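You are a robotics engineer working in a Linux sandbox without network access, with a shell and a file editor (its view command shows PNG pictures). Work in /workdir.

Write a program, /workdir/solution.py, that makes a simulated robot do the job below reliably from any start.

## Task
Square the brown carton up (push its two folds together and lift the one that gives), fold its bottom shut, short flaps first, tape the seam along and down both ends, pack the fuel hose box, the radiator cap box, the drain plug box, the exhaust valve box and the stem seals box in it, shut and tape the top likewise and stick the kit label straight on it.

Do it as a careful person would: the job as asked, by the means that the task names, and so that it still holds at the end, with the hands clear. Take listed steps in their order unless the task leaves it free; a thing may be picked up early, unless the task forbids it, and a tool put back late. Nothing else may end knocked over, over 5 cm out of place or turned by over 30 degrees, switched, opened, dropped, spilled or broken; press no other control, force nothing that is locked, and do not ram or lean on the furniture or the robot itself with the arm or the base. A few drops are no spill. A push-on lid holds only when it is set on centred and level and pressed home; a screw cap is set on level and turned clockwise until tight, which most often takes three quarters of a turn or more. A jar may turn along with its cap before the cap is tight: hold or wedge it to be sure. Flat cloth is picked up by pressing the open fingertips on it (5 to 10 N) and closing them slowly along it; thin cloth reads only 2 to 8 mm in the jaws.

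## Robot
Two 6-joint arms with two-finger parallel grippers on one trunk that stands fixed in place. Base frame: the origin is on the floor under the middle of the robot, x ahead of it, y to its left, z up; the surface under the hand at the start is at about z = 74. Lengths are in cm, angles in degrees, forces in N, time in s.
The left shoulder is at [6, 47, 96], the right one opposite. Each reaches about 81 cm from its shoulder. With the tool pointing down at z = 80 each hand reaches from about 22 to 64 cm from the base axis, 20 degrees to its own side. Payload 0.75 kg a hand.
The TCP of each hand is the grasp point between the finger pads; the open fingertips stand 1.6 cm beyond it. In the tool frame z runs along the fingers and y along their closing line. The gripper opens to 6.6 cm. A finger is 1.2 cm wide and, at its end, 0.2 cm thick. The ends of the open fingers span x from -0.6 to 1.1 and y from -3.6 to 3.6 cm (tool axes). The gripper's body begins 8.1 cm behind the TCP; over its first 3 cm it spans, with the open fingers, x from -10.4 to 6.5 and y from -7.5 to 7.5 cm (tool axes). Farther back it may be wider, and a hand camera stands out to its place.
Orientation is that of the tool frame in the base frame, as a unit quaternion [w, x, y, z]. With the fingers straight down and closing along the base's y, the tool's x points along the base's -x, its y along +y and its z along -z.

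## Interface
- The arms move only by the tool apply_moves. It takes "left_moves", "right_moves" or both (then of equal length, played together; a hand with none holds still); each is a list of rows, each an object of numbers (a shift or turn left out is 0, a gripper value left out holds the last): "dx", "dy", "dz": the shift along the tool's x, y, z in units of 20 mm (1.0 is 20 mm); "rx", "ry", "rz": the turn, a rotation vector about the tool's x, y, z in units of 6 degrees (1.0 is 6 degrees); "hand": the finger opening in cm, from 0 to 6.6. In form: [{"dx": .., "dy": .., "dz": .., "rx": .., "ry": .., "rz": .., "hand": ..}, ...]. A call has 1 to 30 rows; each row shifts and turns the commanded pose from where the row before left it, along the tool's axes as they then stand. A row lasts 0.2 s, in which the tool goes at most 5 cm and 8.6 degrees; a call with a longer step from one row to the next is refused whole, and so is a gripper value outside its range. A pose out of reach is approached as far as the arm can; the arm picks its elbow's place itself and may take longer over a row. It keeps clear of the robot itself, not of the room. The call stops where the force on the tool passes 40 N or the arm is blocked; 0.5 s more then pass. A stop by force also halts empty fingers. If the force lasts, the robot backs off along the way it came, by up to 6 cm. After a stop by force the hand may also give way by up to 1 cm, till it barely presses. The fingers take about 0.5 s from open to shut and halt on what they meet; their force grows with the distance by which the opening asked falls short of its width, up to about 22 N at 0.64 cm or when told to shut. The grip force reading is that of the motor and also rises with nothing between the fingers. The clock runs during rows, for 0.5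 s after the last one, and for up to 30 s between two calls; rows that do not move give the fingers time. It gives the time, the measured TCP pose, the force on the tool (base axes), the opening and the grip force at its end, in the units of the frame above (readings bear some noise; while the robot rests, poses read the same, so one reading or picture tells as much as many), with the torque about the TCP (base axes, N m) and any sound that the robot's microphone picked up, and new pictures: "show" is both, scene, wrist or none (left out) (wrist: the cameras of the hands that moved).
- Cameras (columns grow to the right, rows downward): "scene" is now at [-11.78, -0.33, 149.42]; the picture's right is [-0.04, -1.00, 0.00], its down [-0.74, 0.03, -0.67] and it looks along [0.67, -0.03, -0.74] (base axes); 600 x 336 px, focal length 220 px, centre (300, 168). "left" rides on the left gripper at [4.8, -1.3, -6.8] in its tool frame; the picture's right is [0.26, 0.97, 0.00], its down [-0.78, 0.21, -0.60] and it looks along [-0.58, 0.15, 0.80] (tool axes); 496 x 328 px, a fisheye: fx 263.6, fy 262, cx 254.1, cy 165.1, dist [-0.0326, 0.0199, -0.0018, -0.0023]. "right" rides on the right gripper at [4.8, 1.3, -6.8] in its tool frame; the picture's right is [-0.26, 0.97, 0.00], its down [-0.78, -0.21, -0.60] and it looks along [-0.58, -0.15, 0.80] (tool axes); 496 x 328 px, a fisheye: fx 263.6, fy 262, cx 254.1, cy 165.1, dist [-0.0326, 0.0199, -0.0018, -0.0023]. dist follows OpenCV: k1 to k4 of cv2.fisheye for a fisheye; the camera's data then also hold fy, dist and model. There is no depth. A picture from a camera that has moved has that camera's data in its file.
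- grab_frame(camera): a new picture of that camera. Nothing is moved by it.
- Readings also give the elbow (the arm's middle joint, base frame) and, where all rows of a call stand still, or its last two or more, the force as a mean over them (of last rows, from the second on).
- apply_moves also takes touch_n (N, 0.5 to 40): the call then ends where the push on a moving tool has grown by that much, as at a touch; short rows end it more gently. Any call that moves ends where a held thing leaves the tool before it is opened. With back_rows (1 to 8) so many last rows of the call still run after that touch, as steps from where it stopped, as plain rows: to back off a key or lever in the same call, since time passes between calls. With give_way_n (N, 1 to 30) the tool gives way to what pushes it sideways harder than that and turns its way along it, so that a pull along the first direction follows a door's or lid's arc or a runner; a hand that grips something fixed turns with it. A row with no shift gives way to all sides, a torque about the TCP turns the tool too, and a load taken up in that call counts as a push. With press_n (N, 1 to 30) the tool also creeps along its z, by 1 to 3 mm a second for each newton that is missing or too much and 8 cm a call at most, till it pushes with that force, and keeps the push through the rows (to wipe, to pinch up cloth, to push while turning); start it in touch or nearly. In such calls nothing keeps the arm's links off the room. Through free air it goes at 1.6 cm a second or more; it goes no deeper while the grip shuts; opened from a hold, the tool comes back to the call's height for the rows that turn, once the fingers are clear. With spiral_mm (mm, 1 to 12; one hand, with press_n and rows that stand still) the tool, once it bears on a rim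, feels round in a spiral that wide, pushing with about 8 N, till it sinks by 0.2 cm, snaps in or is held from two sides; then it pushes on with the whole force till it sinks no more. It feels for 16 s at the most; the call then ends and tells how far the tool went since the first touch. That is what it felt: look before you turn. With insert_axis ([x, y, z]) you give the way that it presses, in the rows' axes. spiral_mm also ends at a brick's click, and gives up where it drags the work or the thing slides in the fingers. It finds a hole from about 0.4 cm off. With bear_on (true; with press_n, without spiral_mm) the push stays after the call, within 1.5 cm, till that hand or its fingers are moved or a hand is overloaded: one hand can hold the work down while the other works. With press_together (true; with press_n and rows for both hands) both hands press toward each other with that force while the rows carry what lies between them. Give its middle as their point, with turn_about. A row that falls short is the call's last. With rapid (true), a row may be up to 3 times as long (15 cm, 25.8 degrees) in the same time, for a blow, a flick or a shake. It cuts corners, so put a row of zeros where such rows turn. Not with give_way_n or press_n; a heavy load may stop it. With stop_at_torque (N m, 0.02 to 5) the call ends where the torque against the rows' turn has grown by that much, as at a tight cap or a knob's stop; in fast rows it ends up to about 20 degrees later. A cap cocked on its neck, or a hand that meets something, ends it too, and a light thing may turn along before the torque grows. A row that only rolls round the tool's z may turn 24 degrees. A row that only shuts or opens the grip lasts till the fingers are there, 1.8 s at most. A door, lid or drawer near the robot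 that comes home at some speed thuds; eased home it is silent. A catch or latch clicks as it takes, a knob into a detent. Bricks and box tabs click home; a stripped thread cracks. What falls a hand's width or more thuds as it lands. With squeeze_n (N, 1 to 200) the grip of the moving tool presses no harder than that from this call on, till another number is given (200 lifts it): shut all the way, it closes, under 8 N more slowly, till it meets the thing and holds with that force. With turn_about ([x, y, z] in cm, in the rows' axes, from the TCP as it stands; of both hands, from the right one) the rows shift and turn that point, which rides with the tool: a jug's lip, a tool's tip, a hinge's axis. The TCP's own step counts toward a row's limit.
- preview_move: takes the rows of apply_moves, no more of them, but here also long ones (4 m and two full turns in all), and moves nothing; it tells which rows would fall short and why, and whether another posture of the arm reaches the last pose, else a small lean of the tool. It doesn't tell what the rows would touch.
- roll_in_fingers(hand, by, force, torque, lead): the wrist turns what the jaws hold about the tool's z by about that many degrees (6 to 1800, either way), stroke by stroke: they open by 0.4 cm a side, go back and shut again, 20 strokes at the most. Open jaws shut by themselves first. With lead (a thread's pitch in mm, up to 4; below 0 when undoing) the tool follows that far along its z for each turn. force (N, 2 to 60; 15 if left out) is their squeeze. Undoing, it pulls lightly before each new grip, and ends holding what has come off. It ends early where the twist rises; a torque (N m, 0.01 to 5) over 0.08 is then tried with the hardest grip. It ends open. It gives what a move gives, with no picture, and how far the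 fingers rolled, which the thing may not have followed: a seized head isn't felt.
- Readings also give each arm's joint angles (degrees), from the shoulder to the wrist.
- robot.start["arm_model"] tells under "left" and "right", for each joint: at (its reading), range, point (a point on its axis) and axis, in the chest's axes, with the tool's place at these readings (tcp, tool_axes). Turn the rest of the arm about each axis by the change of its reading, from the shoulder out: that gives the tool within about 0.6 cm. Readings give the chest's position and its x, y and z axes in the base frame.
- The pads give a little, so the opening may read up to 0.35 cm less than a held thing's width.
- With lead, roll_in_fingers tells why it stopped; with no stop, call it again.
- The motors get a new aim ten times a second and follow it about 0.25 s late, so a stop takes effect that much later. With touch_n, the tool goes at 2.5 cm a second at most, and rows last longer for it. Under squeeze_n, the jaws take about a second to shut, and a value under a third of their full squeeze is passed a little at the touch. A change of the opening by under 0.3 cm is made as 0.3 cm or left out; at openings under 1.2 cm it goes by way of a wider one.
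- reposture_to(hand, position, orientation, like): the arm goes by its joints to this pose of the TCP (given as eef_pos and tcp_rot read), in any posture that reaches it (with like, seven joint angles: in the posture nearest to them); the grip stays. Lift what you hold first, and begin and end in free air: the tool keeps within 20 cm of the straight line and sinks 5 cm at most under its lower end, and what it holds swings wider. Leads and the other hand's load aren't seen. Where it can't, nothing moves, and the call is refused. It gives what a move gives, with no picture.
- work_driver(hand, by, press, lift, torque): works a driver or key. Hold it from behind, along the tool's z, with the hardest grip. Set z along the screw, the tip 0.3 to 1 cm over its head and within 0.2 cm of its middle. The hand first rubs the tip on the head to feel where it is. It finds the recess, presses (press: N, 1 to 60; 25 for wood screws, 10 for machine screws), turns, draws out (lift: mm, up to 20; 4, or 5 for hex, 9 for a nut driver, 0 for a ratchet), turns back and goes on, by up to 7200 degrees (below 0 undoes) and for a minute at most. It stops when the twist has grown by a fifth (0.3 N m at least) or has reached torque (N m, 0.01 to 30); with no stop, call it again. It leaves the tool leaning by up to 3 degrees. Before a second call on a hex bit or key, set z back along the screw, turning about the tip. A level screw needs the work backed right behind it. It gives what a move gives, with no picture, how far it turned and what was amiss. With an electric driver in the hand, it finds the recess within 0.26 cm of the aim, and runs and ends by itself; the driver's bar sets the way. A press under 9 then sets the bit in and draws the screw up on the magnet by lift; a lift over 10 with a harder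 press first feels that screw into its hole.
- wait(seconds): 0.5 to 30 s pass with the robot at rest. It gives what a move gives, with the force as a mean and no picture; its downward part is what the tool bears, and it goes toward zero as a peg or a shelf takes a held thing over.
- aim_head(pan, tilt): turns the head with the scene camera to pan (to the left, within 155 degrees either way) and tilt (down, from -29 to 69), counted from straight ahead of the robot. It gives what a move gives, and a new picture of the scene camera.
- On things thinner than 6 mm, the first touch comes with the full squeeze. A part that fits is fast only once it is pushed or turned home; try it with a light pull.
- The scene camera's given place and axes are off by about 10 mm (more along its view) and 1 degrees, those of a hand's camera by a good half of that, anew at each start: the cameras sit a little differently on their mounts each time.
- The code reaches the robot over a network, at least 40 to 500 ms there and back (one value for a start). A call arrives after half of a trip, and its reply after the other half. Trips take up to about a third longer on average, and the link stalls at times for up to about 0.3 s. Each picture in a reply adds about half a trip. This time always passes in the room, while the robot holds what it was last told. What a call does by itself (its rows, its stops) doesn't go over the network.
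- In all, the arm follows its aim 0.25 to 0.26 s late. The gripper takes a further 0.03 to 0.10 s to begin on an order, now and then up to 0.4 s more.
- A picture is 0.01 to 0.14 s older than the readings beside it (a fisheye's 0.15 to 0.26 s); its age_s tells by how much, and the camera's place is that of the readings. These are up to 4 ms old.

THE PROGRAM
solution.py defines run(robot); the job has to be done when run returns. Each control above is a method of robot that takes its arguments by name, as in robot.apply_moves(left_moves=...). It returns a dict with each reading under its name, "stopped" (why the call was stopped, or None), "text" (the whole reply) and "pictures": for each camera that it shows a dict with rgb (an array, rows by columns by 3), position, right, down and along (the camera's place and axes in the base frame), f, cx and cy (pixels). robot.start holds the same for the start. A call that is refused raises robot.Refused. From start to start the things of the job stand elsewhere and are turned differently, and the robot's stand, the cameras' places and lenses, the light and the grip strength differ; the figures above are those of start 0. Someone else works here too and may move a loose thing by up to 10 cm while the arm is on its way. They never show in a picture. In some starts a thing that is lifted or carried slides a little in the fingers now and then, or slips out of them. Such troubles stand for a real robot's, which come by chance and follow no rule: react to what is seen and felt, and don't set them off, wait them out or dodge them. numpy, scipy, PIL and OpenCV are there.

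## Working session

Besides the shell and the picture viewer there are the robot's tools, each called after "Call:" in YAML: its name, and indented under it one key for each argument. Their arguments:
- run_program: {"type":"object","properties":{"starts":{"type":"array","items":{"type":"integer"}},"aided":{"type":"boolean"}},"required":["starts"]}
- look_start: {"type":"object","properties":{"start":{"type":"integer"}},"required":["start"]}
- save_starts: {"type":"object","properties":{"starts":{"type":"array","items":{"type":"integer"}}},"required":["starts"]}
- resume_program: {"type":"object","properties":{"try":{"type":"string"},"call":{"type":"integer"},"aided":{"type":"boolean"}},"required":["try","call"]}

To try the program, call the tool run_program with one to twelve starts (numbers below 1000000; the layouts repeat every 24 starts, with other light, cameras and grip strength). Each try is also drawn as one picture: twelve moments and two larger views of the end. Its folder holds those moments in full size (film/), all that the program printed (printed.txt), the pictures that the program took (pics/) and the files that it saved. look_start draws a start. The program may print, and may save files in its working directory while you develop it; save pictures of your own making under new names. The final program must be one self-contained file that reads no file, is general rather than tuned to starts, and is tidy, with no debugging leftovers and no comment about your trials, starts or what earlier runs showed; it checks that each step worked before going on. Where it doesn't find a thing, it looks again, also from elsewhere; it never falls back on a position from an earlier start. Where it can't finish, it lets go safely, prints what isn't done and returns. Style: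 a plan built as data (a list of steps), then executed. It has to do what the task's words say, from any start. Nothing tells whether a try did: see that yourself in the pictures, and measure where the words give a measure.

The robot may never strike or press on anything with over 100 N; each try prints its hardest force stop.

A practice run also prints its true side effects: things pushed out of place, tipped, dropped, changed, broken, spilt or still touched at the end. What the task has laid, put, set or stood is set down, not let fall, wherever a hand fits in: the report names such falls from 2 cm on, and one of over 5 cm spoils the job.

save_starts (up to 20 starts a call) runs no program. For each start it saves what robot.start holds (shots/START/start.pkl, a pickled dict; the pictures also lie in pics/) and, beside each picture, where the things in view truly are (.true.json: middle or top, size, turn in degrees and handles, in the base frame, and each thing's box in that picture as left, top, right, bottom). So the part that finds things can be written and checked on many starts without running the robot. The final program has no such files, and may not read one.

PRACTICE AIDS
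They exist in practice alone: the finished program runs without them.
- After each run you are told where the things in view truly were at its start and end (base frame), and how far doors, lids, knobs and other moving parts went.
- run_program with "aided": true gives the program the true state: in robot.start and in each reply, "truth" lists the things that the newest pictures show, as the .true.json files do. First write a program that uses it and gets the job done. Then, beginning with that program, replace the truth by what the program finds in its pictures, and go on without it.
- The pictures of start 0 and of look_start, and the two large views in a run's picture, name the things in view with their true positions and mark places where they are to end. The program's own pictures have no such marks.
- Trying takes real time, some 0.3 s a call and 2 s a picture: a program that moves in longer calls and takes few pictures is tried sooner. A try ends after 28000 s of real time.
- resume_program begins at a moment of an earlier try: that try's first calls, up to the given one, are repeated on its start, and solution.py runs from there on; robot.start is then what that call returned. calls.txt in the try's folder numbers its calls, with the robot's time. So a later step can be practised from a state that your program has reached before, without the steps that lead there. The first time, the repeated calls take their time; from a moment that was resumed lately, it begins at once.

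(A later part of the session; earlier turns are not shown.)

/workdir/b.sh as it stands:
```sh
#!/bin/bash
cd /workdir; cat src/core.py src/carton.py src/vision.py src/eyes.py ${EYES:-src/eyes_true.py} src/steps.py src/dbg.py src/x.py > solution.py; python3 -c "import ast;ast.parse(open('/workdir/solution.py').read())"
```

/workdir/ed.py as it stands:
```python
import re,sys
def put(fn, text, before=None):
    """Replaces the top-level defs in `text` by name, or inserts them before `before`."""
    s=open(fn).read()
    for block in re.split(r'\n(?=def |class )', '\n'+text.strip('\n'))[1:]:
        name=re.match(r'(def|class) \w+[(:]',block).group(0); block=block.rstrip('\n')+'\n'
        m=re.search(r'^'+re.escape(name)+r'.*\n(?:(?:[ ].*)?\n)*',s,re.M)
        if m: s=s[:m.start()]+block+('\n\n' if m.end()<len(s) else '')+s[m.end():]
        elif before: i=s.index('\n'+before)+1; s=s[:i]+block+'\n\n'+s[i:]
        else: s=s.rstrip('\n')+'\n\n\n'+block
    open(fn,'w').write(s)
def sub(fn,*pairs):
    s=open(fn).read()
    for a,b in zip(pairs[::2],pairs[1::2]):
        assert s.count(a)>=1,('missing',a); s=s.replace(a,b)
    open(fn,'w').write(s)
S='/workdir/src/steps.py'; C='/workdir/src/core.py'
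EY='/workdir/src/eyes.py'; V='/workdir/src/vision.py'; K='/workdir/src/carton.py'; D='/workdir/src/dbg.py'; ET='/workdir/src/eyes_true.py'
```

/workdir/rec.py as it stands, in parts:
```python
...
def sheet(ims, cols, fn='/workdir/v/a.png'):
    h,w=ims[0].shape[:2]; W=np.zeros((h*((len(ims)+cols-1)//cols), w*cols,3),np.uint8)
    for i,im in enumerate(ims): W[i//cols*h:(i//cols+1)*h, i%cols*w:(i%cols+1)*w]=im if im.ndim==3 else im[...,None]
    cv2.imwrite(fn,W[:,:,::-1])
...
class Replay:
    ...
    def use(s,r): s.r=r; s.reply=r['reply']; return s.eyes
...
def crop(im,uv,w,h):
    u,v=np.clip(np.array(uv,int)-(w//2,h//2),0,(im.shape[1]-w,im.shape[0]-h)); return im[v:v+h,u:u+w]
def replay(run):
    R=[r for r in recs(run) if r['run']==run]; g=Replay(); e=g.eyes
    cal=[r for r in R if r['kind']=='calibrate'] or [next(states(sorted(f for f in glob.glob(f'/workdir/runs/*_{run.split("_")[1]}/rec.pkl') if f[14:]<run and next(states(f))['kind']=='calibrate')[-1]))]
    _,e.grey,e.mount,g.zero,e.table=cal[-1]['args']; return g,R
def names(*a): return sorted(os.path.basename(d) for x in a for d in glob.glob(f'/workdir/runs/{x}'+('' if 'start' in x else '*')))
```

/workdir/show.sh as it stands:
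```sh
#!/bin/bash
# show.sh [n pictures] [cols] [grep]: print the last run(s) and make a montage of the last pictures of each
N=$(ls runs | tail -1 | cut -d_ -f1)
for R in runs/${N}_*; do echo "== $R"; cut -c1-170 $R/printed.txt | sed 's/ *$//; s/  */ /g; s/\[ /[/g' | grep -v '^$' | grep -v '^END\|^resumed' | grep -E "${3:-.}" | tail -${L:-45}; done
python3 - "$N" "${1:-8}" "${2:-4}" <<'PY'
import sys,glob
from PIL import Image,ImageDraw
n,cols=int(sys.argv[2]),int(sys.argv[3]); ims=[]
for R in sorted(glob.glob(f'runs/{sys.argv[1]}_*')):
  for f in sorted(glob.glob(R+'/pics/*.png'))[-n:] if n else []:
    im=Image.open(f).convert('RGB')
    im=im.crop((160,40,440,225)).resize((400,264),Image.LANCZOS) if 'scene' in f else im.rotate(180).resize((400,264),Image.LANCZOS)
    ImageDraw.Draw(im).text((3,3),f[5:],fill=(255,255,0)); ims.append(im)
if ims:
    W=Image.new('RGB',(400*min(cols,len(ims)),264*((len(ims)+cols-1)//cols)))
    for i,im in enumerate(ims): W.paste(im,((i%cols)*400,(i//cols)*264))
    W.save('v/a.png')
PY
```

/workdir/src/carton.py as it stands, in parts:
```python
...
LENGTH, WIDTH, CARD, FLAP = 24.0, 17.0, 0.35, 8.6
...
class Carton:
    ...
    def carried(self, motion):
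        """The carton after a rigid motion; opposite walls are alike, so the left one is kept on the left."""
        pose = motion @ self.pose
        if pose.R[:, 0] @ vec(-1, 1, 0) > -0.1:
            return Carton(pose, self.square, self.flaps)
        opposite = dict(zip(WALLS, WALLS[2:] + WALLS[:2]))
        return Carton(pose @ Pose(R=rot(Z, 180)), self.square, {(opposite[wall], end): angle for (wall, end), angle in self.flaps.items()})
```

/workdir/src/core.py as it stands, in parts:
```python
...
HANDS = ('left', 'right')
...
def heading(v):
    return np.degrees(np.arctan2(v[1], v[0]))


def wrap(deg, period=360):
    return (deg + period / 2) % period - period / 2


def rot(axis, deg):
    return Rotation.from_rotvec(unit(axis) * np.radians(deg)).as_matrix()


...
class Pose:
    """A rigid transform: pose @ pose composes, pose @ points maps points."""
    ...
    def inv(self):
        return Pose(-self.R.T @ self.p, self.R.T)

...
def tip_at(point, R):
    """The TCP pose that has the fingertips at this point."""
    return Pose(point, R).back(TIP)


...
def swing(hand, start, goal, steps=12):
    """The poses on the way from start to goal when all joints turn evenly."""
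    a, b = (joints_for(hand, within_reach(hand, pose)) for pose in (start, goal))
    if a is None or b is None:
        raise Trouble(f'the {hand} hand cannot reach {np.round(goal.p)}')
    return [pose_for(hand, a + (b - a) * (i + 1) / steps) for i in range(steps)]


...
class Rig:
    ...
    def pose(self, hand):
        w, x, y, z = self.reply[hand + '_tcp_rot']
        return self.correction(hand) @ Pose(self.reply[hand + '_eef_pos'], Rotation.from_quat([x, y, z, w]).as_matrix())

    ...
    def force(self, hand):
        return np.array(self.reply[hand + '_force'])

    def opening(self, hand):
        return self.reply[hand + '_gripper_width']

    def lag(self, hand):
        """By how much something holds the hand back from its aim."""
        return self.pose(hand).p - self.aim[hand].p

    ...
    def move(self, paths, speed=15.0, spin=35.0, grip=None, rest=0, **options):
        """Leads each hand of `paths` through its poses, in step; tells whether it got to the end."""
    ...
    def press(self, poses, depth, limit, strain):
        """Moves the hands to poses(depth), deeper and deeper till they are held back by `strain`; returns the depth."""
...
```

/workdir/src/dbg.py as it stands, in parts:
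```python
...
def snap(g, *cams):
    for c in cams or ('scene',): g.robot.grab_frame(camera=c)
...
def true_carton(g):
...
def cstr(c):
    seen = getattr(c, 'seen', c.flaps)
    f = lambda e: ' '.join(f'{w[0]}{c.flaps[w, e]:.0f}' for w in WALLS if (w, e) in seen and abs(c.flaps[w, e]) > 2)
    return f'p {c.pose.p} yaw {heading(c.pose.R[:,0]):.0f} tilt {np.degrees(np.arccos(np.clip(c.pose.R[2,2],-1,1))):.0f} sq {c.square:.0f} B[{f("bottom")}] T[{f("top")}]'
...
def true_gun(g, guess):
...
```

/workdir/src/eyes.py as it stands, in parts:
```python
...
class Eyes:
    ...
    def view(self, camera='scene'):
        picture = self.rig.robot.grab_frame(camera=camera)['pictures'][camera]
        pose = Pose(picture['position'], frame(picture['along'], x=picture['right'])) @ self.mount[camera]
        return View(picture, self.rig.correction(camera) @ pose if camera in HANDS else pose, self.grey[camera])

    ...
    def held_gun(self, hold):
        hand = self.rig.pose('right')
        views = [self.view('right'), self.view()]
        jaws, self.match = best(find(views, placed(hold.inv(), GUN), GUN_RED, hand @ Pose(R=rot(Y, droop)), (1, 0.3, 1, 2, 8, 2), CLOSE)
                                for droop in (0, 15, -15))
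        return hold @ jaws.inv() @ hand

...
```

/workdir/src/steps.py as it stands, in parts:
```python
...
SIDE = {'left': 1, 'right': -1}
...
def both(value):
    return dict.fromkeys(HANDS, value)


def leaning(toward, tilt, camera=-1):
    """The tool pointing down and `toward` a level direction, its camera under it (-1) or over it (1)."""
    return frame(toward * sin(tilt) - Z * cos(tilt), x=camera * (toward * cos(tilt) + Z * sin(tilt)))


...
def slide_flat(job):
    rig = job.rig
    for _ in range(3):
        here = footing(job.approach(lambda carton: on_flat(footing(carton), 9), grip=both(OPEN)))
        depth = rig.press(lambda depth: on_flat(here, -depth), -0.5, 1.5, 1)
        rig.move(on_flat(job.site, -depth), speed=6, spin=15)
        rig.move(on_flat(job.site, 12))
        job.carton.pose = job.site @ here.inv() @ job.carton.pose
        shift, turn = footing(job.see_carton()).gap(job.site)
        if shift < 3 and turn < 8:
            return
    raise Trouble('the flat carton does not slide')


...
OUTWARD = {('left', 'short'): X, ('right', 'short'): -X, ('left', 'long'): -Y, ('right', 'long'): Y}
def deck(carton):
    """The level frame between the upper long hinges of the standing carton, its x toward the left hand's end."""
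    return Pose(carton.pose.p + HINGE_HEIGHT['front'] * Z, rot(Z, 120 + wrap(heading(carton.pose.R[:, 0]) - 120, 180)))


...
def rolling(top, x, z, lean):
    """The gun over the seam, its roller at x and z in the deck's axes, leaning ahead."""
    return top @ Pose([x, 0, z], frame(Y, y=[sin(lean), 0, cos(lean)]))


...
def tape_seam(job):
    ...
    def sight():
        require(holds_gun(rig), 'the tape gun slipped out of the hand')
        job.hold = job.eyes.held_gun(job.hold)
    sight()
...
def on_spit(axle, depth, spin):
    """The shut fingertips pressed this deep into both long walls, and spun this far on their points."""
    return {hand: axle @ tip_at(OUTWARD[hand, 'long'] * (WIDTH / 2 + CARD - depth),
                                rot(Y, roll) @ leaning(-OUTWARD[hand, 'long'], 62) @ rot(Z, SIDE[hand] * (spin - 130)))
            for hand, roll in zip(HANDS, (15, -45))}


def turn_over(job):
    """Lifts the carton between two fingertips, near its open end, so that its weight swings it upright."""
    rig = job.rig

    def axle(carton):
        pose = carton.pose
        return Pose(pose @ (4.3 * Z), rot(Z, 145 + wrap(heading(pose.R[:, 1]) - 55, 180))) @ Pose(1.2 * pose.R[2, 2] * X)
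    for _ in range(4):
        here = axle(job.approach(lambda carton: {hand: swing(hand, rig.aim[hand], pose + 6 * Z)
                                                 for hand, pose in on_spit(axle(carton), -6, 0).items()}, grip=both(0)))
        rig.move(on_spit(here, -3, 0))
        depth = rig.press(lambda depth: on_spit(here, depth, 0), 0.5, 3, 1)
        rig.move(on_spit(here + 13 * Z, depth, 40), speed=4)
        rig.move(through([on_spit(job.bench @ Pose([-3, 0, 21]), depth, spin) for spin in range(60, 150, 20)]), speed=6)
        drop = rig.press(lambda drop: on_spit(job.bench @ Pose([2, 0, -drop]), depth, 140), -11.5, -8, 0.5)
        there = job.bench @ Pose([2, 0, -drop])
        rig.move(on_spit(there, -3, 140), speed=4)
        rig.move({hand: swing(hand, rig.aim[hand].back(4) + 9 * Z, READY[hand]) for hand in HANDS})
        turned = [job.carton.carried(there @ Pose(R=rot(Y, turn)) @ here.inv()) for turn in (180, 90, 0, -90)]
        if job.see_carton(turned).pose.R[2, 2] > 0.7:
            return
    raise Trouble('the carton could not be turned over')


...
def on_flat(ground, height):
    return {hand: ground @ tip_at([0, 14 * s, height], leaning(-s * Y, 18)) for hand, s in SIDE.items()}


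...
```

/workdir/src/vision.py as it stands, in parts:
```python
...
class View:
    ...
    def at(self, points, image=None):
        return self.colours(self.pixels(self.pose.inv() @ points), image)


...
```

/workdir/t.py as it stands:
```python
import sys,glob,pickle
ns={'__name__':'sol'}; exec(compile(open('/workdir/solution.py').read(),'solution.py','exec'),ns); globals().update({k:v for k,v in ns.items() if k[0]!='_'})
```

```bash
cd /workdir && L=24 ./show.sh 6 3 | cut -c1-150
```

```text
== runs/087_start2
 extra:1625 l e [1. 0.9 0. ] F [-1 12 2] w0.0 r e [-0.3 -0.3 -0.4] F [-7 -11 4] w0.0
 extra:1625 l e [1.5 1.2 -0. ] F [0 14 2] w0.0 r e [-0.3 -0.4 -0.5] F [-9 -14 3] w0.0
0.8214310234335322
 extra:1627 l e [1.5 1.3 -0. ] F [0 14 2] w0.0 r e [-0.3 -0.4 -0.5] F [-8 -14 1] w0.0
0 [array([-2.3, 9.2, 4.3]), array([-1.3, -9.2, 4.8])] [0.5 14.4 2.5] p [36. -4.8 87.6] yaw 154 tilt 180 sq 88 B[f90 b9
 extra:1627 l e [1.6 1.3 -0.3] F [7 9 -3] w0.0 r e [-0.3 -0.2 -0.7] F [-4 -10 -4] w0.0
1 [array([-2.3, 9.2, 3.6]), array([-1.4, -9.2, 3.9])] [6.8 9.2 -2.9] p [36. -4.7 87.6] yaw 153 tilt 180 sq 88 B[f90 b9
 extra:1627 l e [1.7 1.3 -0.1] F [11 7 -4] w0.0 r e [-0.2 -0.2 -0.6] F [-3 -10 -4] w0.0
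2 [array([-2.4, 9.1, 2.4]), array([-1.5, -9.2, 2.9])] [11.2 7.4 -3.7] p [36. -4.6 87.6] yaw 153 tilt 180 sq 88 B[f90 b9
 extra:1627 l e [1.7 1.3 -0.2] F [9 9 -4] w0.0 r e [-0.2 -0.2 -0.5] F [-1 -9 -4] w0.0
3 [array([-2.4, 9.1, 1.5]), array([-1.5, -9.2, 1.8])] [9. 8.6 -4. ] p [36. -4.6 87.6] yaw 153 tilt 180 sq 88 B[f90 b9
 extra:1627 l e [1.7 1.3 -0.2] F [6 8 -3] w0.0 r e [-0.1 -0.2 -0.4] F [-2 -8 -4] w0.0
5 [array([-2.4, 9.1, -0.5]), array([-1.6, -9.1, -0.3])] [6.4 7.8 -3.4] p [36. -4.5 87.6] yaw 153 tilt 180 sq 88 B[f90 b9
 extra:1627 l e [1.6 1.2 -0.3] F [4 7 -3] w0.0 r e [-0.3 -0.2 -0.5] F [-3 -6 -5] w0.0
7 [array([-2.3, 9.1, -2.4]), array([-1.5, -9.1, -2.3])] [3.9 7.4 -2.9] p [36. -4.6 87.6] yaw 152 tilt 180 sq 88 B[f90 b9
 extra:1627 l e [1.5 1.2 -0.2] F [4 8 -4] w0.0 r e [-0.3 -0.1 -0.2] F [-4 -8 -3] w0.0
9 [array([-2.2, 9. , -4.5]), array([-1.5, -9. , -4.6])] [4.4 8.3 -3.7] p [36. -4.7 87.6] yaw 152 tilt 180 sq 88 B[f90 r9
```

```bash
cd /workdir && cat > src/x.py <<'E'
UNTIL='turn the carton over'
def extra(job):
    rig=job.rig
    def ax():
        snap(rig); pose=true_carton(rig).carried(Pose()).pose
        return Pose(pose @ (0 * Z), rot(Z, 145 + wrap(heading(pose.R[:, 1]) - 55, 180)))
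    rig.move({hand: swing(hand, rig.aim[hand], pose + 6 * Z) for hand, pose in on_spit(ax(), -6, 0).items()}, grip=both(0))
    for w,spin,st in [(0,0,1),(0,0,.5),(0,0,1.8),(0,40,1),(0,90,1),(0,130,1),(1.5,130,1),(1.5,40,1),(1.5,0,1)]:
        here=ax(); rig.move(on_spit(here, -3, spin),grip=both(w))
        depth = rig.press(lambda depth: on_spit(here, depth, spin), 0, 3, st)
        rig.move(on_spit(here + 2.5 * Z, depth, spin), speed=4); snap(rig); c=true_carton(rig)
        print('R',w,spin,st,round(depth,1),rig.lag('left'),rig.lag('right'),cstr(c)[:42])
        rig.move(on_spit(here, depth, spin), speed=4); rig.move(on_spit(here, -3, spin))
E
./b.sh
```

```text
(no output)
```

Call:
resume_program:
  try: "085_start2"
  call: 244
  aided: true

```text
start 2: the program ran to its end; ended at 601 s after 74 calls; force stops 0; side effects: none; picture: runs/088_start2/film.png
truly, at the start (base frame, cm): brown carton middle [47.2, 3.3, 74.2], turned -96.0 degrees; fuel hose box middle [49.7, 32.6, 76.0], turned -1.0 degrees; brown carton inside top [42.7, 3.8, 82.8], turned -96.0 degrees; radiator cap box middle [42.2, 21.4, 76.0], turned -96.0 degrees; drain plug box middle [32.1, 23.6, 75.3], turned -151.0 degrees; exhaust valve box middle [61.5, 33.3, 75.4], turned -142.0 degrees; stem seals box middle [51.0, 25.0, 75.1], turned 68.0 degrees; kit label middle [58.5, -45.5, 81.5], turned -90.0 degrees; brown carton back bottom flap middle [36.0, -12.6, 75.2], turned to 0.0 degrees (shut 90.0, open 0.0); brown carton back wall middle [45.3, -13.6, 75.2], turned to 178.0 degrees (shut 90.0, open 0.0); brown carton front bottom flap middle [37.8, 4.3, 74.2], turned to 0.0 degrees (shut 90.0, open 0.0); brown carton left bottom flap middle [38.6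, 7.8, 74.9], turned to 0.0 degrees (shut 90.0, open 0.0); brown carton left wall middle [47.5, 6.8, 74.9], turned to 2.0 degrees (shut 90.0, open 0.0); brown carton back top flap middle [54.6, -14.6, 75.2], turned to 0.0 degrees (shut 90.0, open 0.0); brown carton left top flap middle [56.5, 5.8, 74.9], turned to 0.0 degrees (shut 90.0, open 0.0); brown carton front top flap middle [56.5, 2.2, 74.2], turned to 0.0 degrees (shut 90.0, open 0.0)
truly, at the end (base frame, cm): brown carton middle [34.0, -8.7, 87.6], turned -30.0 degrees; fuel hose box middle [57.3, 52.5, 76.0], turned 0.0 degrees; brown carton inside top [38.4, -1.3, 92.1], turned -30.0 degrees; radiator cap box middle [35.3, 52.5, 76.0], turned -90.0 degrees; drain plug box middle [49.2, 62.2, 75.3], turned -180.0 degrees; exhaust valve box middle [35.1, 62.0, 75.4], turned -180.0 degrees; stem seals box middle [45.4, 52.3, 75.1], turned 90.0 degrees; kit label middle [58.5, -45.5, 81.5], turned -90.0 degrees; brown carton back wall middle [43.4, 5.9, 87.6], turned to 92.3 degrees (shut 90.0, open 0.0); brown carton back bottom flap middle [41.2, 2.2, 92.7], turned to 90.3 degrees (shut 90.0, open 0.0); brown carton front bottom flap middle [36.2, -5.0, 92.7], turned to 90.3 degrees (shut 90.0, open 0.0); brown carton front top flap middle [34.1, -8.7, 78.3], turned to 0.8 degrees (shut 90.0, open 0.0); brown carton back top flap middle [43.3, 5.8, 78.3], turned to 1.0 degrees (shut 90.0, open 0.0); brown carton left bottom flap middle [31.8, 2.4, 91.8], turned to 97.6 degrees (shut 90.0, open 0.0); brown carton left wall middle [28.2, 4.8, 87.6], turned to 87.7 degrees (shut 90.0, open 0.0); brown carton right wall middle [49.2, -7.6, 87.6], turned to 87.7 degrees (shut 90.0, open 0.0)
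truly, parts that move: brown carton back bottom flap turns from 90 (shut) to 0 (open) degrees: 0 at the start, 0 to 90.4 on the way, 90.3 at the end; brown carton back wall turns from 90 (shut) to 0 (open) degrees: 178 at the start, 92.2 to 178 on the way, 92.3 at the end; brown carton front bottom flap turns from 90 (shut) to 0 (open) degrees: 0 at the start, 0 to 90.4 on the way, 90.3 at the end; brown carton left bottom flap turns from 90 (shut) to 0 (open) degrees: 0 at the start, 0 to 98 on the way, 97.6 at the end; brown carton left wall turns from 90 (shut) to 0 (open) degrees: 2 at the start, 2 to 87.8 on the way, 87.7 at the end; brown carton back top flap turns from 90 (shut) to 0 (open) degrees: 0 at the start, 0 to 1.6 on the way, 1 at the end; brown carton left top flap turns from 90 (shut) to 0 (open) degrees: 0 at the start, 0 to 0 on the way, -0 at the end; brown carton front top flap turns from 90 (shut) to 0 (open) degrees: 0 at the start, -0.2 to 1.4 on the way, 0.8 at the end
```

```bash
cd /workdir && L=24 ./show.sh 0 3 "^R|TROU|CRA|!!" | cut -c1-150
```

```text
== runs/088_start2
R 0 0 1 0.8 [1.6 1.3 -0.4] [-0.4 -0.2 -0.7] p [36. -4.6 87.6] yaw 152 tilt 180 sq 88
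R 0 0 0.5 0.3 [0.9 0.8 -0.3] [-0.2 -0.1 -0.4] p [36.1 -4.3 87.6] yaw 153 tilt 180 sq 88
R 0 0 1.8 1.6 [2.7 2.2 -0.4] [-0.6 -0.4 -1. ] p [37. -3.5 87.6] yaw 150 tilt 180 sq 88
R 0 40 1 1.1 [1.5 1.3 -0.4] [-0.3 -0.2 -0.6] p [37. -3.3 87.6] yaw 150 tilt 180 sq 88
R 0 90 1 1.0 [1.5 1.3 -0.3] [-0.3 -0.1 -0.6] p [37.3 -2.8 87.6] yaw 149 tilt 180 sq 88
R 0 130 1 1.0 [1.5 1.4 -0.2] [-0.5 -0.1 -0.7] p [37.6 -2.4 87.6] yaw 147 tilt 180 sq 88
R 1.5 130 1 1.0 [1.5 1.3 -0.4] [-0.4 -0.1 -0.7] p [38.1 -2. 87.6] yaw 146 tilt 180 sq 88
R 1.5 40 1 0.7 [1.5 1.4 -0.4] [-0.4 -0.1 -0.7] p [38.4 -1.6 89.8] yaw 147 tilt 179 sq 88
R 1.5 0 1 0.5 [1.5 1.5 -0.3] [-0.3 -0.1 -0.8] p [38.9 -1.1 87.8] yaw 150 tilt 179 sq 88
```

```bash
cd /workdir && cat > src/x.py <<'E'
UNTIL='turn the carton over'
def spit(axle, depth, spin, lean):
    return {hand: axle @ tip_at(OUTWARD[hand, 'long'] * (WIDTH / 2 + CARD - depth)+0.5*Y,
                                rot(Y, roll) @ leaning(-OUTWARD[hand, 'long'], lean) @ rot(Z, SIDE[hand] * (spin - 130)))
            for hand, roll in zip(HANDS, (15, -45))}
def extra(job):
    rig=job.rig
    def ax():
        snap(rig); pose=true_carton(rig).carried(Pose()).pose
        return Pose(pose @ (-1 * Z), rot(Z, 145 + wrap(heading(pose.R[:, 1]) - 55, 180)))
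    rig.move({hand: swing(hand, rig.aim[hand], pose + 6 * Z) for hand, pose in on_spit(ax(), -6, 0).items()}, grip=both(0))
    for lean in (50,62,70,78):
      for w in (0,1.5,4):
        out=[]
        for spin in (10,40,85,130):
          try:
            here=ax(); rig.move(spit(here, -3, spin,lean),grip=both(w))
            depth = rig.press(lambda depth: spit(here, depth, spin,lean), -.5, 3, 1)
            rig.move(spit(here + 3 * Z, depth, spin,lean), speed=4); snap(rig); c=true_carton(rig); rig.robot.wait(seconds=1.5); snap(rig); d=true_carton(rig)
            out.append(f'{c.pose.p[2]-87.6:.1f}/{d.pose.p[2]-87.6:.1f} t{np.degrees(np.arccos(-d.pose.R[2,2])):.0f}')
            rig.move(spit(here, depth, spin,lean), speed=4); rig.move(spit(here, -3, spin,lean))
          except Trouble as x: out.append(str(x)[:20])
        print('R',lean,w,out)
E
./b.sh
```

```text
(no output)
```

Call:
resume_program:
  try: "085_start2"
  call: 244
  aided: true

```text
start 2: the program ran to its end; ended at 1064 s after 455 calls; force stops 0; side effects: none; picture: runs/089_start2/film.png
truly, at the start (base frame, cm): brown carton middle [47.2, 3.3, 74.2], turned -96.0 degrees; fuel hose box middle [49.7, 32.6, 76.0], turned -1.0 degrees; brown carton inside top [42.7, 3.8, 82.8], turned -96.0 degrees; radiator cap box middle [42.2, 21.4, 76.0], turned -96.0 degrees; drain plug box middle [32.1, 23.6, 75.3], turned -151.0 degrees; exhaust valve box middle [61.5, 33.3, 75.4], turned -142.0 degrees; stem seals box middle [51.0, 25.0, 75.1], turned 68.0 degrees; kit label middle [58.5, -45.5, 81.5], turned -90.0 degrees; brown carton back bottom flap middle [36.0, -12.6, 75.2], turned to 0.0 degrees (shut 90.0, open 0.0); brown carton back wall middle [45.3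, -13.6, 75.2], turned to 178.0 degrees (shut 90.0, open 0.0); brown carton front bottom flap middle [37.8, 4.3, 74.2], turned to 0.0 degrees (shut 90.0, open 0.0); brown carton left bottom flap middle [38.6, 7.8, 74.9], turned to 0.0 degrees (shut 90.0, open 0.0); brown carton left wall middle [47.5, 6.8, 74.9], turned to 2.0 degrees (shut 90.0, open 0.0); brown carton back top flap middle [54.6, -14.6, 75.2], turned to 0.0 degrees (shut 90.0, open 0.0); brown carton left top flap middle [56.5, 5.8, 74.9], turned to 0.0 degrees (shut 90.0, open 0.0); brown carton front top flap middle [56.5, 2.2, 74.2], turned to 0.0 degrees (shut 90.0, open 0.0)
truly, at the end (base frame, cm): brown carton middle [27.9, -19.7, 87.6], turned -36.0 degrees; fuel hose box middle [57.3, 52.5, 76.0], turned 0.0 degrees; brown carton inside top [33.0, -12.7, 92.1], turned -36.0 degrees; radiator cap box middle [35.3, 52.5, 76.0], turned -90.0 degrees; drain plug box middle [49.2, 62.2, 75.3], turned -180.0 degrees; exhaust valve box middle [35.1, 62.0, 75.4], turned -180.0 degrees; stem seals box middle [45.4, 52.3, 75.1], turned 90.0 degrees; kit label middle [58.5, -45.5, 81.5], turned -90.0 degrees; brown carton back wall middle [38.6, -6.0, 87.6], turned to 92.3 degrees (shut 90.0, open 0.0); brown carton back bottom flap middle [36.0, -9.5, 92.7], turned to 89.7 degrees (shut 90.0, open 0.0); brown carton front bottom flap middle [30.4, -16.2, 92.7], turned to 89.7 degrees (shut 90.0, open 0.0); brown carton front top flap middle [27.8, -19.7, 78.3], turned to -0.6 degrees (shut 90.0, open 0.0); brown carton back top flap middle [38.5, -6.0, 78.3], turned to 0.5 degrees (shut 90.0, open 0.0); brown carton left bottom flap middle [26.7, -8.4, 91.8], turned to 97.1 degrees (shut 90.0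, open 0.0); brown carton left wall middle [23.4, -5.7, 87.6], turned to 87.7 degrees (shut 90.0, open 0.0); brown carton left top flap middle [23.4, -5.8, 78.7], turned to 1.1 degrees (shut 90.0, open 0.0)
truly, parts that move: brown carton back bottom flap turns from 90 (shut) to 0 (open) degrees: 0 at the start, 0 to 90.4 on the way, 89.7 at the end; brown carton back wall turns from 90 (shut) to 0 (open) degrees: 178 at the start, 92.2 to 178 on the way, 92.3 at the end; brown carton front bottom flap turns from 90 (shut) to 0 (open) degrees: 0 at the start, 0 to 90.4 on the way, 89.7 at the end; brown carton left bottom flap turns from 90 (shut) to 0 (open) degrees: 0 at the start, 0 to 98 on the way, 97.1 at the end; brown carton left wall turns from 90 (shut) to 0 (open) degrees: 2 at the start, 2 to 87.8 on the way, 87.7 at the end; brown carton back top flap turns from 90 (shut) to 0 (open) degrees: 0 at the start, 0 to 2.6 on the way, 0.5 at the end; brown carton left top flap turns from 90 (shut) to 0 (open) degrees: 0 at the start, 0 to 1.1 on the way, 1.1 at the end; brown carton front top flap turns from 90 (shut) to 0 (open) degrees: 0 at the start, -4 to 1.4 on the way, -0.6 at the end
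```

```bash
cd /workdir && L=24 ./show.sh 0 3 "^R|TROU|CRA|!!" | cut -c1-150
```

```text
== runs/089_start2
R 50 0 ['2.6/2.6 t9', '2.5/2.5 t1', '2.4/2.4 t6', '0.0/0.0 t0']
R 50 1.5 ['2.6/2.6 t1', '2.5/2.5 t1', '2.6/2.6 t1', '0.0/0.0 t0']
R 50 4 ['2.6/2.6 t12', '2.5/2.5 t0', '2.4/2.4 t8', '0.2/0.2 t1']
R 62 0 ['0.1/0.1 t0', '0.0/0.0 t0', '0.0/0.0 t0', '0.0/0.0 t0']
R 62 1.5 ['0.0/0.0 t0', '2.9/2.9 t1', '0.1/0.1 t0', '0.0/0.0 t0']
R 62 4 ['0.3/0.3 t2', '2.7/2.7 t2', '0.7/0.7 t4', '0.3/0.3 t2']
R 70 0 ['1.6/1.7 t7', '2.0/2.0 t3', '2.2/2.2 t3', '2.2/2.2 t4']
R 70 1.5 ['2.4/2.4 t3', '2.6/2.6 t2', '2.3/2.3 t3', '2.4/2.4 t2']
R 70 4 ['2.6/2.6 t1', '2.6/2.6 t1', '2.1/2.1 t5', '2.2/2.2 t2']
 !! short at call 657 ["hed as far as the arm can: row 4 (row 4: the arm would meet the robot's body; short by 0.0 cm and 5.0 degrees)"]
R 78 0 ['2.9/2.9 t2', '2.6/2.6 t1', '2.7/2.7 t1', 'a move was stopped: ']
 !! short at call 669 ["hed as far as the arm can: row 2 (row 2: the arm would meet the robot's body; short by 0.3 cm and 0.0 degrees)"]
 !! short at call 673 ["hed as far as the arm can: row 3 (row 3: the arm would meet the robot's body; short by 0.2 cm and 6.0 degrees)"]
 !! short at call 677 ["hed as far as the arm can: row 2 (row 2: the arm would meet the robot's body; short by 0.0 cm and 3.0 degrees)"]
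 !! short at call 681 ["hed as far as the arm can: row 3 (row 3: the arm would meet the robot's body; short by 0.1 cm and 6.0 degrees)"]
R 78 1.5 ['2.6/2.6 t3', 'a move was stopped: ', 'a move was stopped: ', 'a move was stopped: ', 'a move was stopped: ']
 !! short at call 685 ["hed as far as the arm can: row 2 (row 2: the arm would meet the robot's body; short by 0.1 cm and 5.0 degrees)"]
 !! short at call 689 ["hed as far as the arm can: row 1 (row 1: the arm would meet the robot's body; short by 0.6 cm and 2.0 degrees)"]
 !! short at call 693 ["hed as far as the arm can: row 2 (row 2: the arm would meet the robot's body; short by 0.1 cm and 6.0 degrees)"]
 !! short at call 697 ["hed as far as the arm can: row 1 (row 1: the arm would meet the robot's body; short by 0.1 cm and 6.0 degrees)"]
R 78 4 ['a move was stopped: ', 'a move was stopped: ', 'a move was stopped: ', 'a move was stopped: ']
```

```bash
cd /workdir && cat > t3.py <<'E'
from rec import *
ims=[]
for run in ('085_start1','085_start2'):
    g,R=replay(run)
    for r in [r for r in R if r['kind']=='held_gun'][1:4]:
        im=cv2.resize(r['pics']['scene']['rgb'],None,fx=3,fy=3,interpolation=cv2.INTER_CUBIC)
        ims.append(crop(im,(3*305,3*135),400,440))
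sheet(ims,3)
E
python3 t3.py; grep -h -A10 "take the tape gun" runs/085_start[23]/printed.txt | sed 's/  */ /g' | cut -c1-100
```

```text
@212 t439 take the tape gun
 gun at [-18.1 0.6 3.7] eye [-0.3 1. 0.5] hold [ 3.3 17.3 -0.4] -56 0.57
 gun at [-16.6 -0.9 -5.3] eye [-0.2 1.2 0.5] hold [ 3.2 17.5 -0.3] -57 0.59
 tape_seam:1228 r e [-0.1 -0.1 -0.2] F [ 6 2 -3] w2.2 heard: rip 
 gun at [-11.8 -0.9 2. ] eye [0.1 1.4 0.6] hold [ 3.3 17.5 -0.3] -58 0.55
 tape_seam:1230 r e [-0.1 -0.1 1.1] F [5 3 4] w2.2 heard: rip, rip 
 tape_seam:1233 l e [-0. -0.6 2.5] F [ 4 -2 17] w3.0 
 tape_seam:1234 r e [-0.1 0.1 0. ] F [ 2 -7 -4] w2.2 heard: rip, rip, rip 
 gun at [16.9 -0.9 1.5] eye [0. 0.5 0.4] hold [ 3.3 17.5 -0.4] -57 0.49
 tape_seam:1236 r e [-1. 0.3 -0.1] F [-6 4 -2] w2.2 heard: rip 
 tape_seam:1237 r e [0. 0.2 0.5] F [-1 1 -6] w2.2 heard: snap 
--
@203 t430 take the tape gun
 gun at [-18.1 1. 3.6] eye [-0.3 -0.1 0.5] hold [ 3.2 17.2 -0.2] -54 0.48
 gun at [-16. 0.3 -5. ] eye [-0.4 0. 0.4] hold [ 3.3 17.3 -0.3] -54 0.5
 tape_seam:1228 r e [ 0. -0.1 -0.3] F [ 7 3 -3] w2.2 heard: rip 
 gun at [-11.6 -0.3 1.7] eye [0.3 0.4 0.7] hold [ 3.5 17.3 -0.5] -55 0.48
 tape_seam:1230 r e [-0.1 -0.2 1.2] F [6 4 5] w2.2 heard: rip, rip 
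 tape_seam:1233 l e [-0. -0.8 2.6] F [ 2 -2 20] w3.0 
 tape_seam:1234 r e [-0.1 -0.1 0. ] F [ 2 -8 -5] w2.2 heard: rip, rip, rip 
 gun at [17.1 -0.7 1.1] eye [-0.1 0.5 0.5] hold [ 3.6 17.7 -0.3] -56 0.5
 tape_seam:1236 r e [-0.9 0. -0.1] F [-6 3 -2] w2.2 heard: rip 
 tape_seam:1237 r e [ 0. -0.1 0.1] F [ 1 1 -6] w2.2 heard: snap 
```

View /workdir/v/a.png

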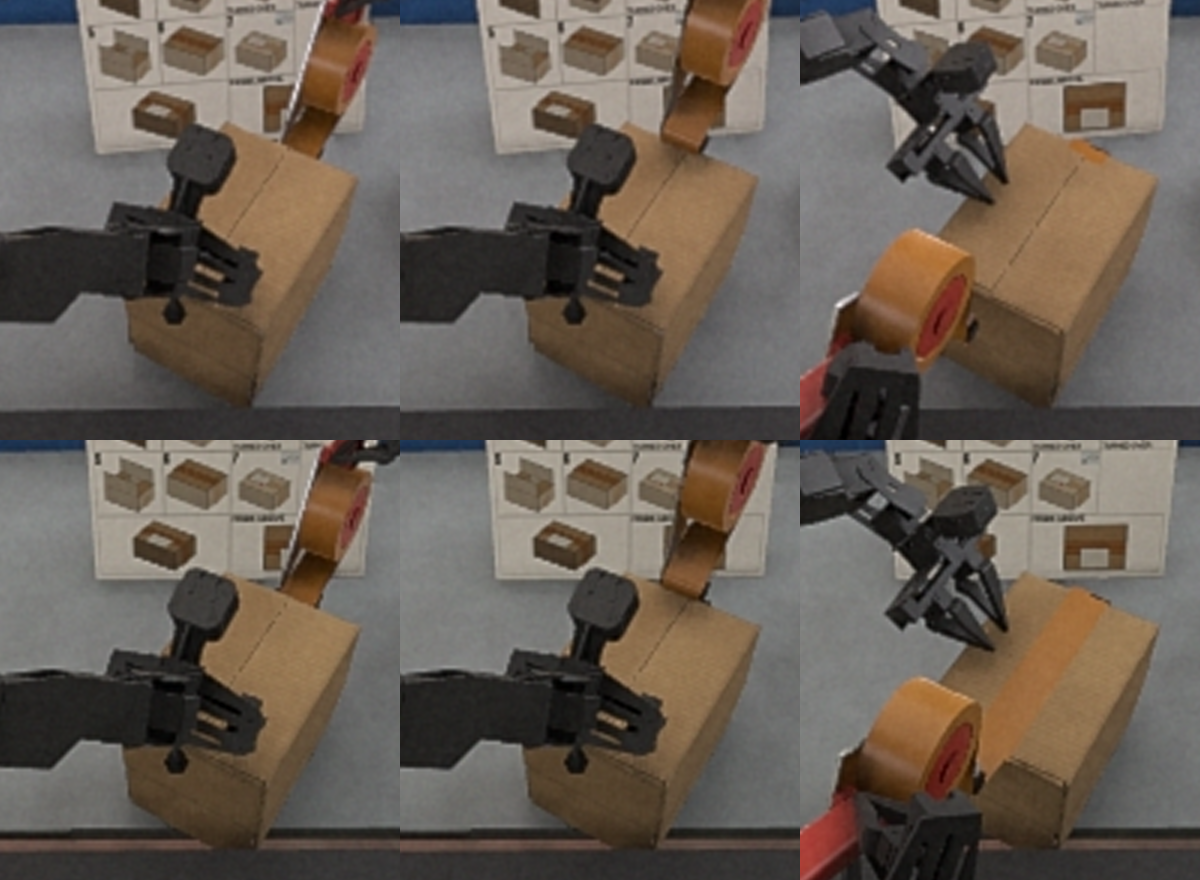

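```bash
cd /workdir && cat > e.py <<'E'
from ed import *
sub(S,"leaning(-OUTWARD[hand, 'long'], 62)","leaning(-OUTWARD[hand, 'long'], 50)",
"on_spit(here + 13 * Z, depth, 40)","on_spit(here + 13 * Z, depth, 10)","for spin in range(60, 150, 20)","for spin in range(20, 90, 20)","depth, 140)","depth, 80)","-3, 140)","-3, 80)",
"tip_at([0, 14 * s, height], leaning(-s * Y, 18))","tip_at([0, 14 * s, height + 1.35 - 0.15 * s], leaning(-s * Y, 18))","on_flat(here, -depth), -0.5, 1.5, 1)","on_flat(here, -depth), 0.5, 2.5, 0.7)")
E
python3 e.py; cat > src/x.py <<'E'
UNTIL='tape the bottom'
def extra(job):
    rig, top = job.rig, deck(job.carton)
    def roll(*stages, speed=5):
        for stage in stages:
            rig.move({'right': [rolling(top, *stage) @ job.hold]}, speed=speed, spin=25); h=rig.heard; snap(rig)
            c=true_carton(rig); Q=deck(c).inv()@true_gun(rig, rig.pose('right') @ job.hold.inv())
            print('R',stage,Q.p,'lean %.0f side %.0f yaw %.0f'%(heading((Q.R[2,1], Q.R[0,1])),heading((Q.R[2,1], Q.R[1,1])),heading(Q.R[:,2])-90),rig.lag('right'),rig.force('right').round(),rig.opening('right'),h)
    def sight(): job.hold = job.eyes.held_gun(job.hold)
    sight()
    roll((-17, 2, -15), (-16.5, -4.5, -20), speed=8)
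    sight()
    roll((-11, -4.5, -20), (-11, -1, -20), (-11.8, 1, -20), (-12.5, 3, -20), (-11.3, 2.8, -3))
    sight()
    roll((-11, 0.7, -3), (-9.5, 0.7, -3), (-8, 0.7, -2), (-6, 0.7, -1), (-3, 0.7, 0))
E
./b.sh
```

```text
(no output)
```

Call:
resume_program:
  try: "085_start1"
  call: 206
  aided: true

```text
start 1: the program ran to its end; ended at 425 s after 30 calls; force stops 0; side effects: kit carton back bottom is still touched; kit carton front bottom is still touched; kit tape gun is still touched; picture: runs/090_start1/film.png
truly, at the start (base frame, cm): fuel hose box middle [43.6, 32.1, 76.0], turned -37.0 degrees; brown carton inside top [41.0, -3.5, 82.8], turned -104.0 degrees; radiator cap box middle [38.1, 45.1, 76.0], turned 112.0 degrees; drain plug box middle [34.7, 22.9, 75.3], turned 1.0 degrees; exhaust valve box middle [52.3, 15.8, 75.4], turned 106.0 degrees; stem seals box middle [31.3, 31.8, 75.1], turned 11.0 degrees; kit label middle [55.9, -44.1, 81.5], turned -66.0 degrees; brown carton back wall middle [41.4, -21.1, 75.2], turned to 178.0 degrees (shut 90.0, open 0.0); brown carton back bottom flap middle [32.2, -18.8, 75.2], turned to 0.0 degrees (shut 90.0, open 0.0); brown carton front bottom flap middle [36.3, -2.3, 74.2], turned to 0.0 degrees (shut 90.0, open 0.0); brown carton back top flap middle [50.5, -23.3, 75.2], turned to 0.0 degrees (shut 90.0, open 0.0); brown carton left wall middle [46.2, -1.1, 74.9], turned to 2.0 degrees (shut 90.0, open 0.0); brown carton left bottom flap middle [37.5, 1.0, 74.9], turned to 0.0 degrees (shut 90.0, open 0.0); brown carton front top flap middle [54.5, -6.8, 74.2], turned to 0.0 degrees (shut 90.0, open 0.0); brown carton left top flap middle [54.9, -3.3, 74.9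], turned to 0.0 degrees (shut 90.0, open 0.0); red tape gun middle [37.1, -47.2, 76.9], turned 70.0 degrees
truly, at the end (base frame, cm): brown carton middle [31.7, -13.2, 87.6], turned -31.0 degrees; fuel hose box middle [46.4, 55.5, 76.0], turned 0.0 degrees; brown carton inside top [36.1, -5.7, 92.1], turned -31.0 degrees; radiator cap box middle [38.1, 45.1, 76.0], turned 112.0 degrees; drain plug box middle [50.5, 39.7, 75.3], turned 0.0 degrees; exhaust valve box middle [58.6, 53.6, 75.4], turned 89.0 degrees; stem seals box middle [30.6, 55.7, 75.1], turned 0.0 degrees; kit label middle [55.9, -44.1, 81.5], turned -66.0 degrees; brown carton left bottom flap middle [29.5, -2.0, 92.0], turned to 94.5 degrees (shut 90.0, open 0.0); red tape gun middle [43.5, -9.7, 108.3], turned 48.0 degrees; brown carton front bottom flap middle [33.9, -9.4, 92.7], turned to 90.4 degrees (shut 90.0, open 0.0); brown carton left wall middle [25.9, 0.3, 87.6], turned to 87.7 degrees (shut 90.0, open 0.0); brown carton back bottom flap middle [38.9, -2.3, 92.7], turned to 90.4 degrees (shut 90.0, open 0.0); brown carton back wall middle [41.1, 1.5, 87.6], turned to 92.3 degrees (shut 90.0, open 0.0); brown carton right bottom flap middle [43.3, -9.7, 92.0], turned to 94.3 degrees (shut 90.0, open 0.0); brown carton left top flap middle [25.9, 0.3, 78.6], turned to -0.0 degrees (shut 90.0, open 0.0)
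truly, parts that move: brown carton back wall turns from 90 (shut) to 0 (open) degrees: 178 at the start, 65 to 178 on the way, 92.3 at the end; brown carton back bottom flap turns from 90 (shut) to 0 (open) degrees: 0 at the start, -5.6 to 90.4 on the way, 90.4 at the end; brown carton front bottom flap turns from 90 (shut) to 0 (open) degrees: 0 at the start, -1.5 to 90.4 on the way, 90.4 at the end; brown carton back top flap turns from 90 (shut) to 0 (open) degrees: 0 at the start, -3.8 to 2.8 on the way, -3.8 at the end; brown carton left wall turns from 90 (shut) to 0 (open) degrees: 2 at the start, 2 to 115 on the way, 87.7 at the end; brown carton left bottom flap turns from 90 (shut) to 0 (open) degrees: 0 at the start, -10.6 to 163.8 on the way, 94.5 at the end; brown carton front top flap turns from 90 (shut) to 0 (open) degrees: 0 at the start, -1.3 to 4.5 on the way, 4.5 at the end; brown carton left top flap turns from 90 (shut) to 0 (open) degrees: 0 at the start, 0 to 0 on the way, -0 at the end
```

```bash
cd /workdir && L=24 ./show.sh 0 3 "^R|TROU|CRA|!!|gun at" | cut -c1-150; cat > zoom.py <<'E'
#!/usr/bin/env python3
# zoom.py RUN cam u v w h scale cols idx...
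import sys,glob,cv2,numpy as np
run,cam=sys.argv[1:3]; u,v,w,h,s,cols,*idx=map(int,sys.argv[3:])
fs=sorted(glob.glob(sorted(glob.glob(f'/workdir/runs/{run}*'))[0]+f'/pics/*{cam}.png'))
ims=[cv2.resize(cv2.imread(fs[i])[v-h//2:v+h//2,u-w//2:u+w//2],None,fx=s,fy=s,interpolation=cv2.INTER_CUBIC) for i in idx]
ims+=[ims[0]*0]*(-len(ims)%cols)
cv2.imwrite('/workdir/v/a.png',np.vstack([np.hstack(ims[i:i+cols]) for i in range(0,len(ims),cols)]))
E
chmod +x zoom.py; ./zoom.py 090 scene 330 105 60 70 5 4 -9 -8 -7 -5 -4 -3 -2 -1
```

```text
== runs/090_start1
 gun at [-18. -3.5 3.4] eye [0.4 -0.2 0.5] hold [3.3 17.7 -0.5] -38 0.61
R (-17, 2, -15) [-16.9 -1.2 1.6] lean -14 side 3 yaw -1 [0.1 -0.1 0.1] [-11. -4. -9.] 2.18
R (-16.5, -4.5, -20) [-16.6 -0.5 -5.1] lean -19 side 1 yaw -2 [0.1 -0.3 -0.1] [3. 1. -1.] 2.18
 gun at [-16.6 -0.5 -5.1] eye [0.3 0.8 0.5] hold [3.3 17.8 -0.4] -39 0.64
R (-11, -4.5, -20) [-13.6 -0.6 -5.9] lean -12 side 2 yaw -2 [0.6 -0.8 0. ] [14. 1. -2.] 2.3
R (-11, -1, -20) [-13.6 -1. -1.7] lean -12 side 3 yaw -4 [0.5 -0.6 0.8] [-4. -5. -8.] 2.29
R (-11.8, 1, -20) [-13.8 -0.8 -0.3] lean -13 side 2 yaw -4 [0.4 -0.5 0. ] [-9. -4. -8.] 2.26
R (-12.5, 3, -20) [-12.9 -1.1 2.3] lean -18 side 2 yaw -3 [0.3 -0.1 0. ] [-11. -4. -10.] 2.18 heard: rip
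R (-11.3, 2.8, -3) [-11.4 -0.7 2.2] lean -2 side 2 yaw -1 [-0. 0. -0.1] [9. 5. 0.] 2.18
 gun at [-11.4 -0.7 2.2] eye [0.9 1.2 0.8] hold [3.5 17.7 -0.7] -40 0.59
R (-11, 0.7, -3) [-11.1 -1.2 1.4] lean -2 side 3 yaw -3 [-0.2 -0.3 1.3] [7. 3. 5.] 2.18
R (-9.5, 0.7, -3) [-9.8 -1.2 1.4] lean -1 side 3 yaw -2 [-0.2 -0.2 1.3] [8. 4. 6.] 2.18
R (-8, 0.7, -2) [-8.1 -1.2 1.5] lean -1 side 3 yaw -3 [-0.2 -0.3 1.3] [6. 4. 5.] 2.18 heard: rip
R (-6, 0.7, -1) [-6.1 -1.6 1.5] lean -0 side 4 yaw -4 [-0.1 -0.2 1.3] [6. 4. 5.] 2.18 heard: rip
R (-3, 0.7, 0) [-3.2 -1. 1.5] lean 1 side 3 yaw -0 [0. -0.2 1.3] [5. 4. 5.] 2.18 heard: rip
```

View /workdir/v/a.png

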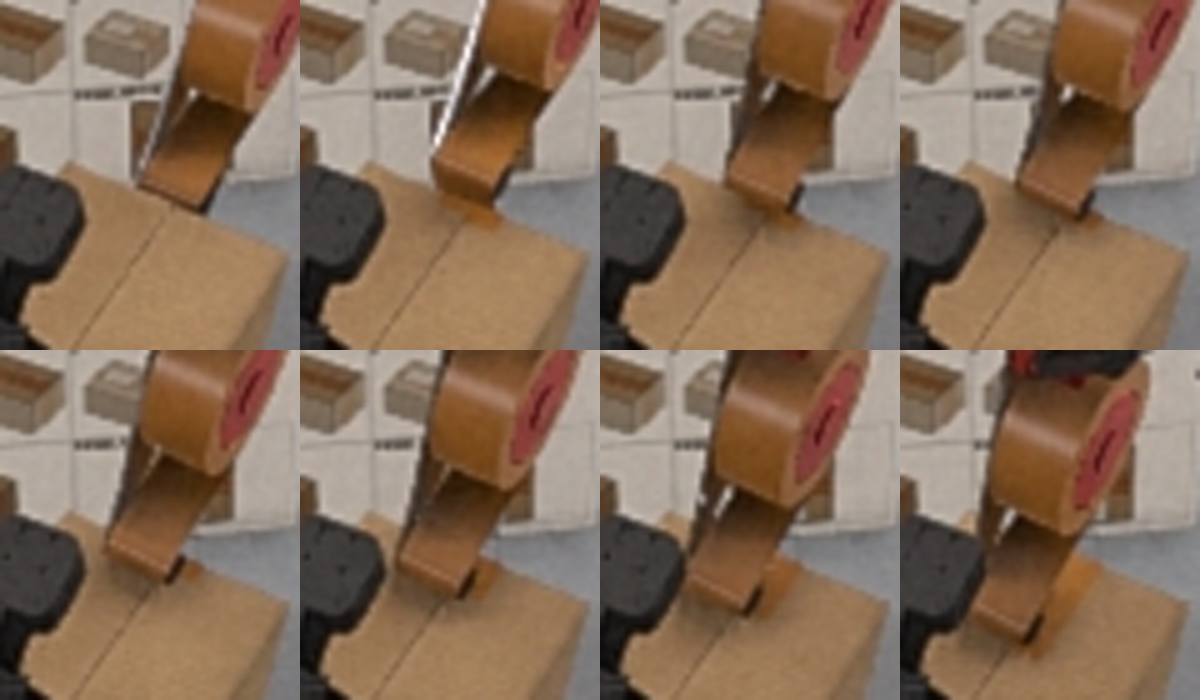

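```bash
cd /workdir && cat > tt.py <<'E'
from rec import *
ims=[]
def unrolled(xs,ys):
    e=LENGTH/2+CARD
    return np.array([[(min(x,e),y,0.2-max(0,x-e)) for x in xs] for y in ys])
for run in names(*sys.argv[1:]):
    g,R=replay(run)
    for r in [r for r in R if r['kind']=='taped']:
        v=g.use(r).view(); top=deck(r['args'][0])
        rgb=v.at(top@unrolled(np.arange(-14,22,.12),np.arange(-10,10,.12)))
        s=1-rgb[...,2]/rgb[...,0]
        im=np.clip(rgb*150,0,255).astype(np.uint8); im[83,::4]=(0,255,255); cv2.putText(im,run,(2,12),0,.4,(255,255,0))
        ims+=[im,np.clip((s-.3)*400,0,255).astype(np.uint8)]
        print(run,np.round(100*np.median(s[::5,30:200],axis=1)[8:26]).astype(int))
sheet(ims,4)
E
python3 tt.py 084_start0 085
```

```text
084_start0 [45 45 45 45 48 63 69 69 69 68 68 67 65 49 44 44 44 44]
085_start1 [46 45 45 45 46 45 45 45 44 45 44 45 45 45 45 45 45 45]
085_start2 [45 45 45 45 48 56 61 60 60 60 60 60 58 48 44 44 44 44]
085_start3 [44 44 44 44 46 60 69 68 67 67 66 67 64 50 43 43 43 43]
```

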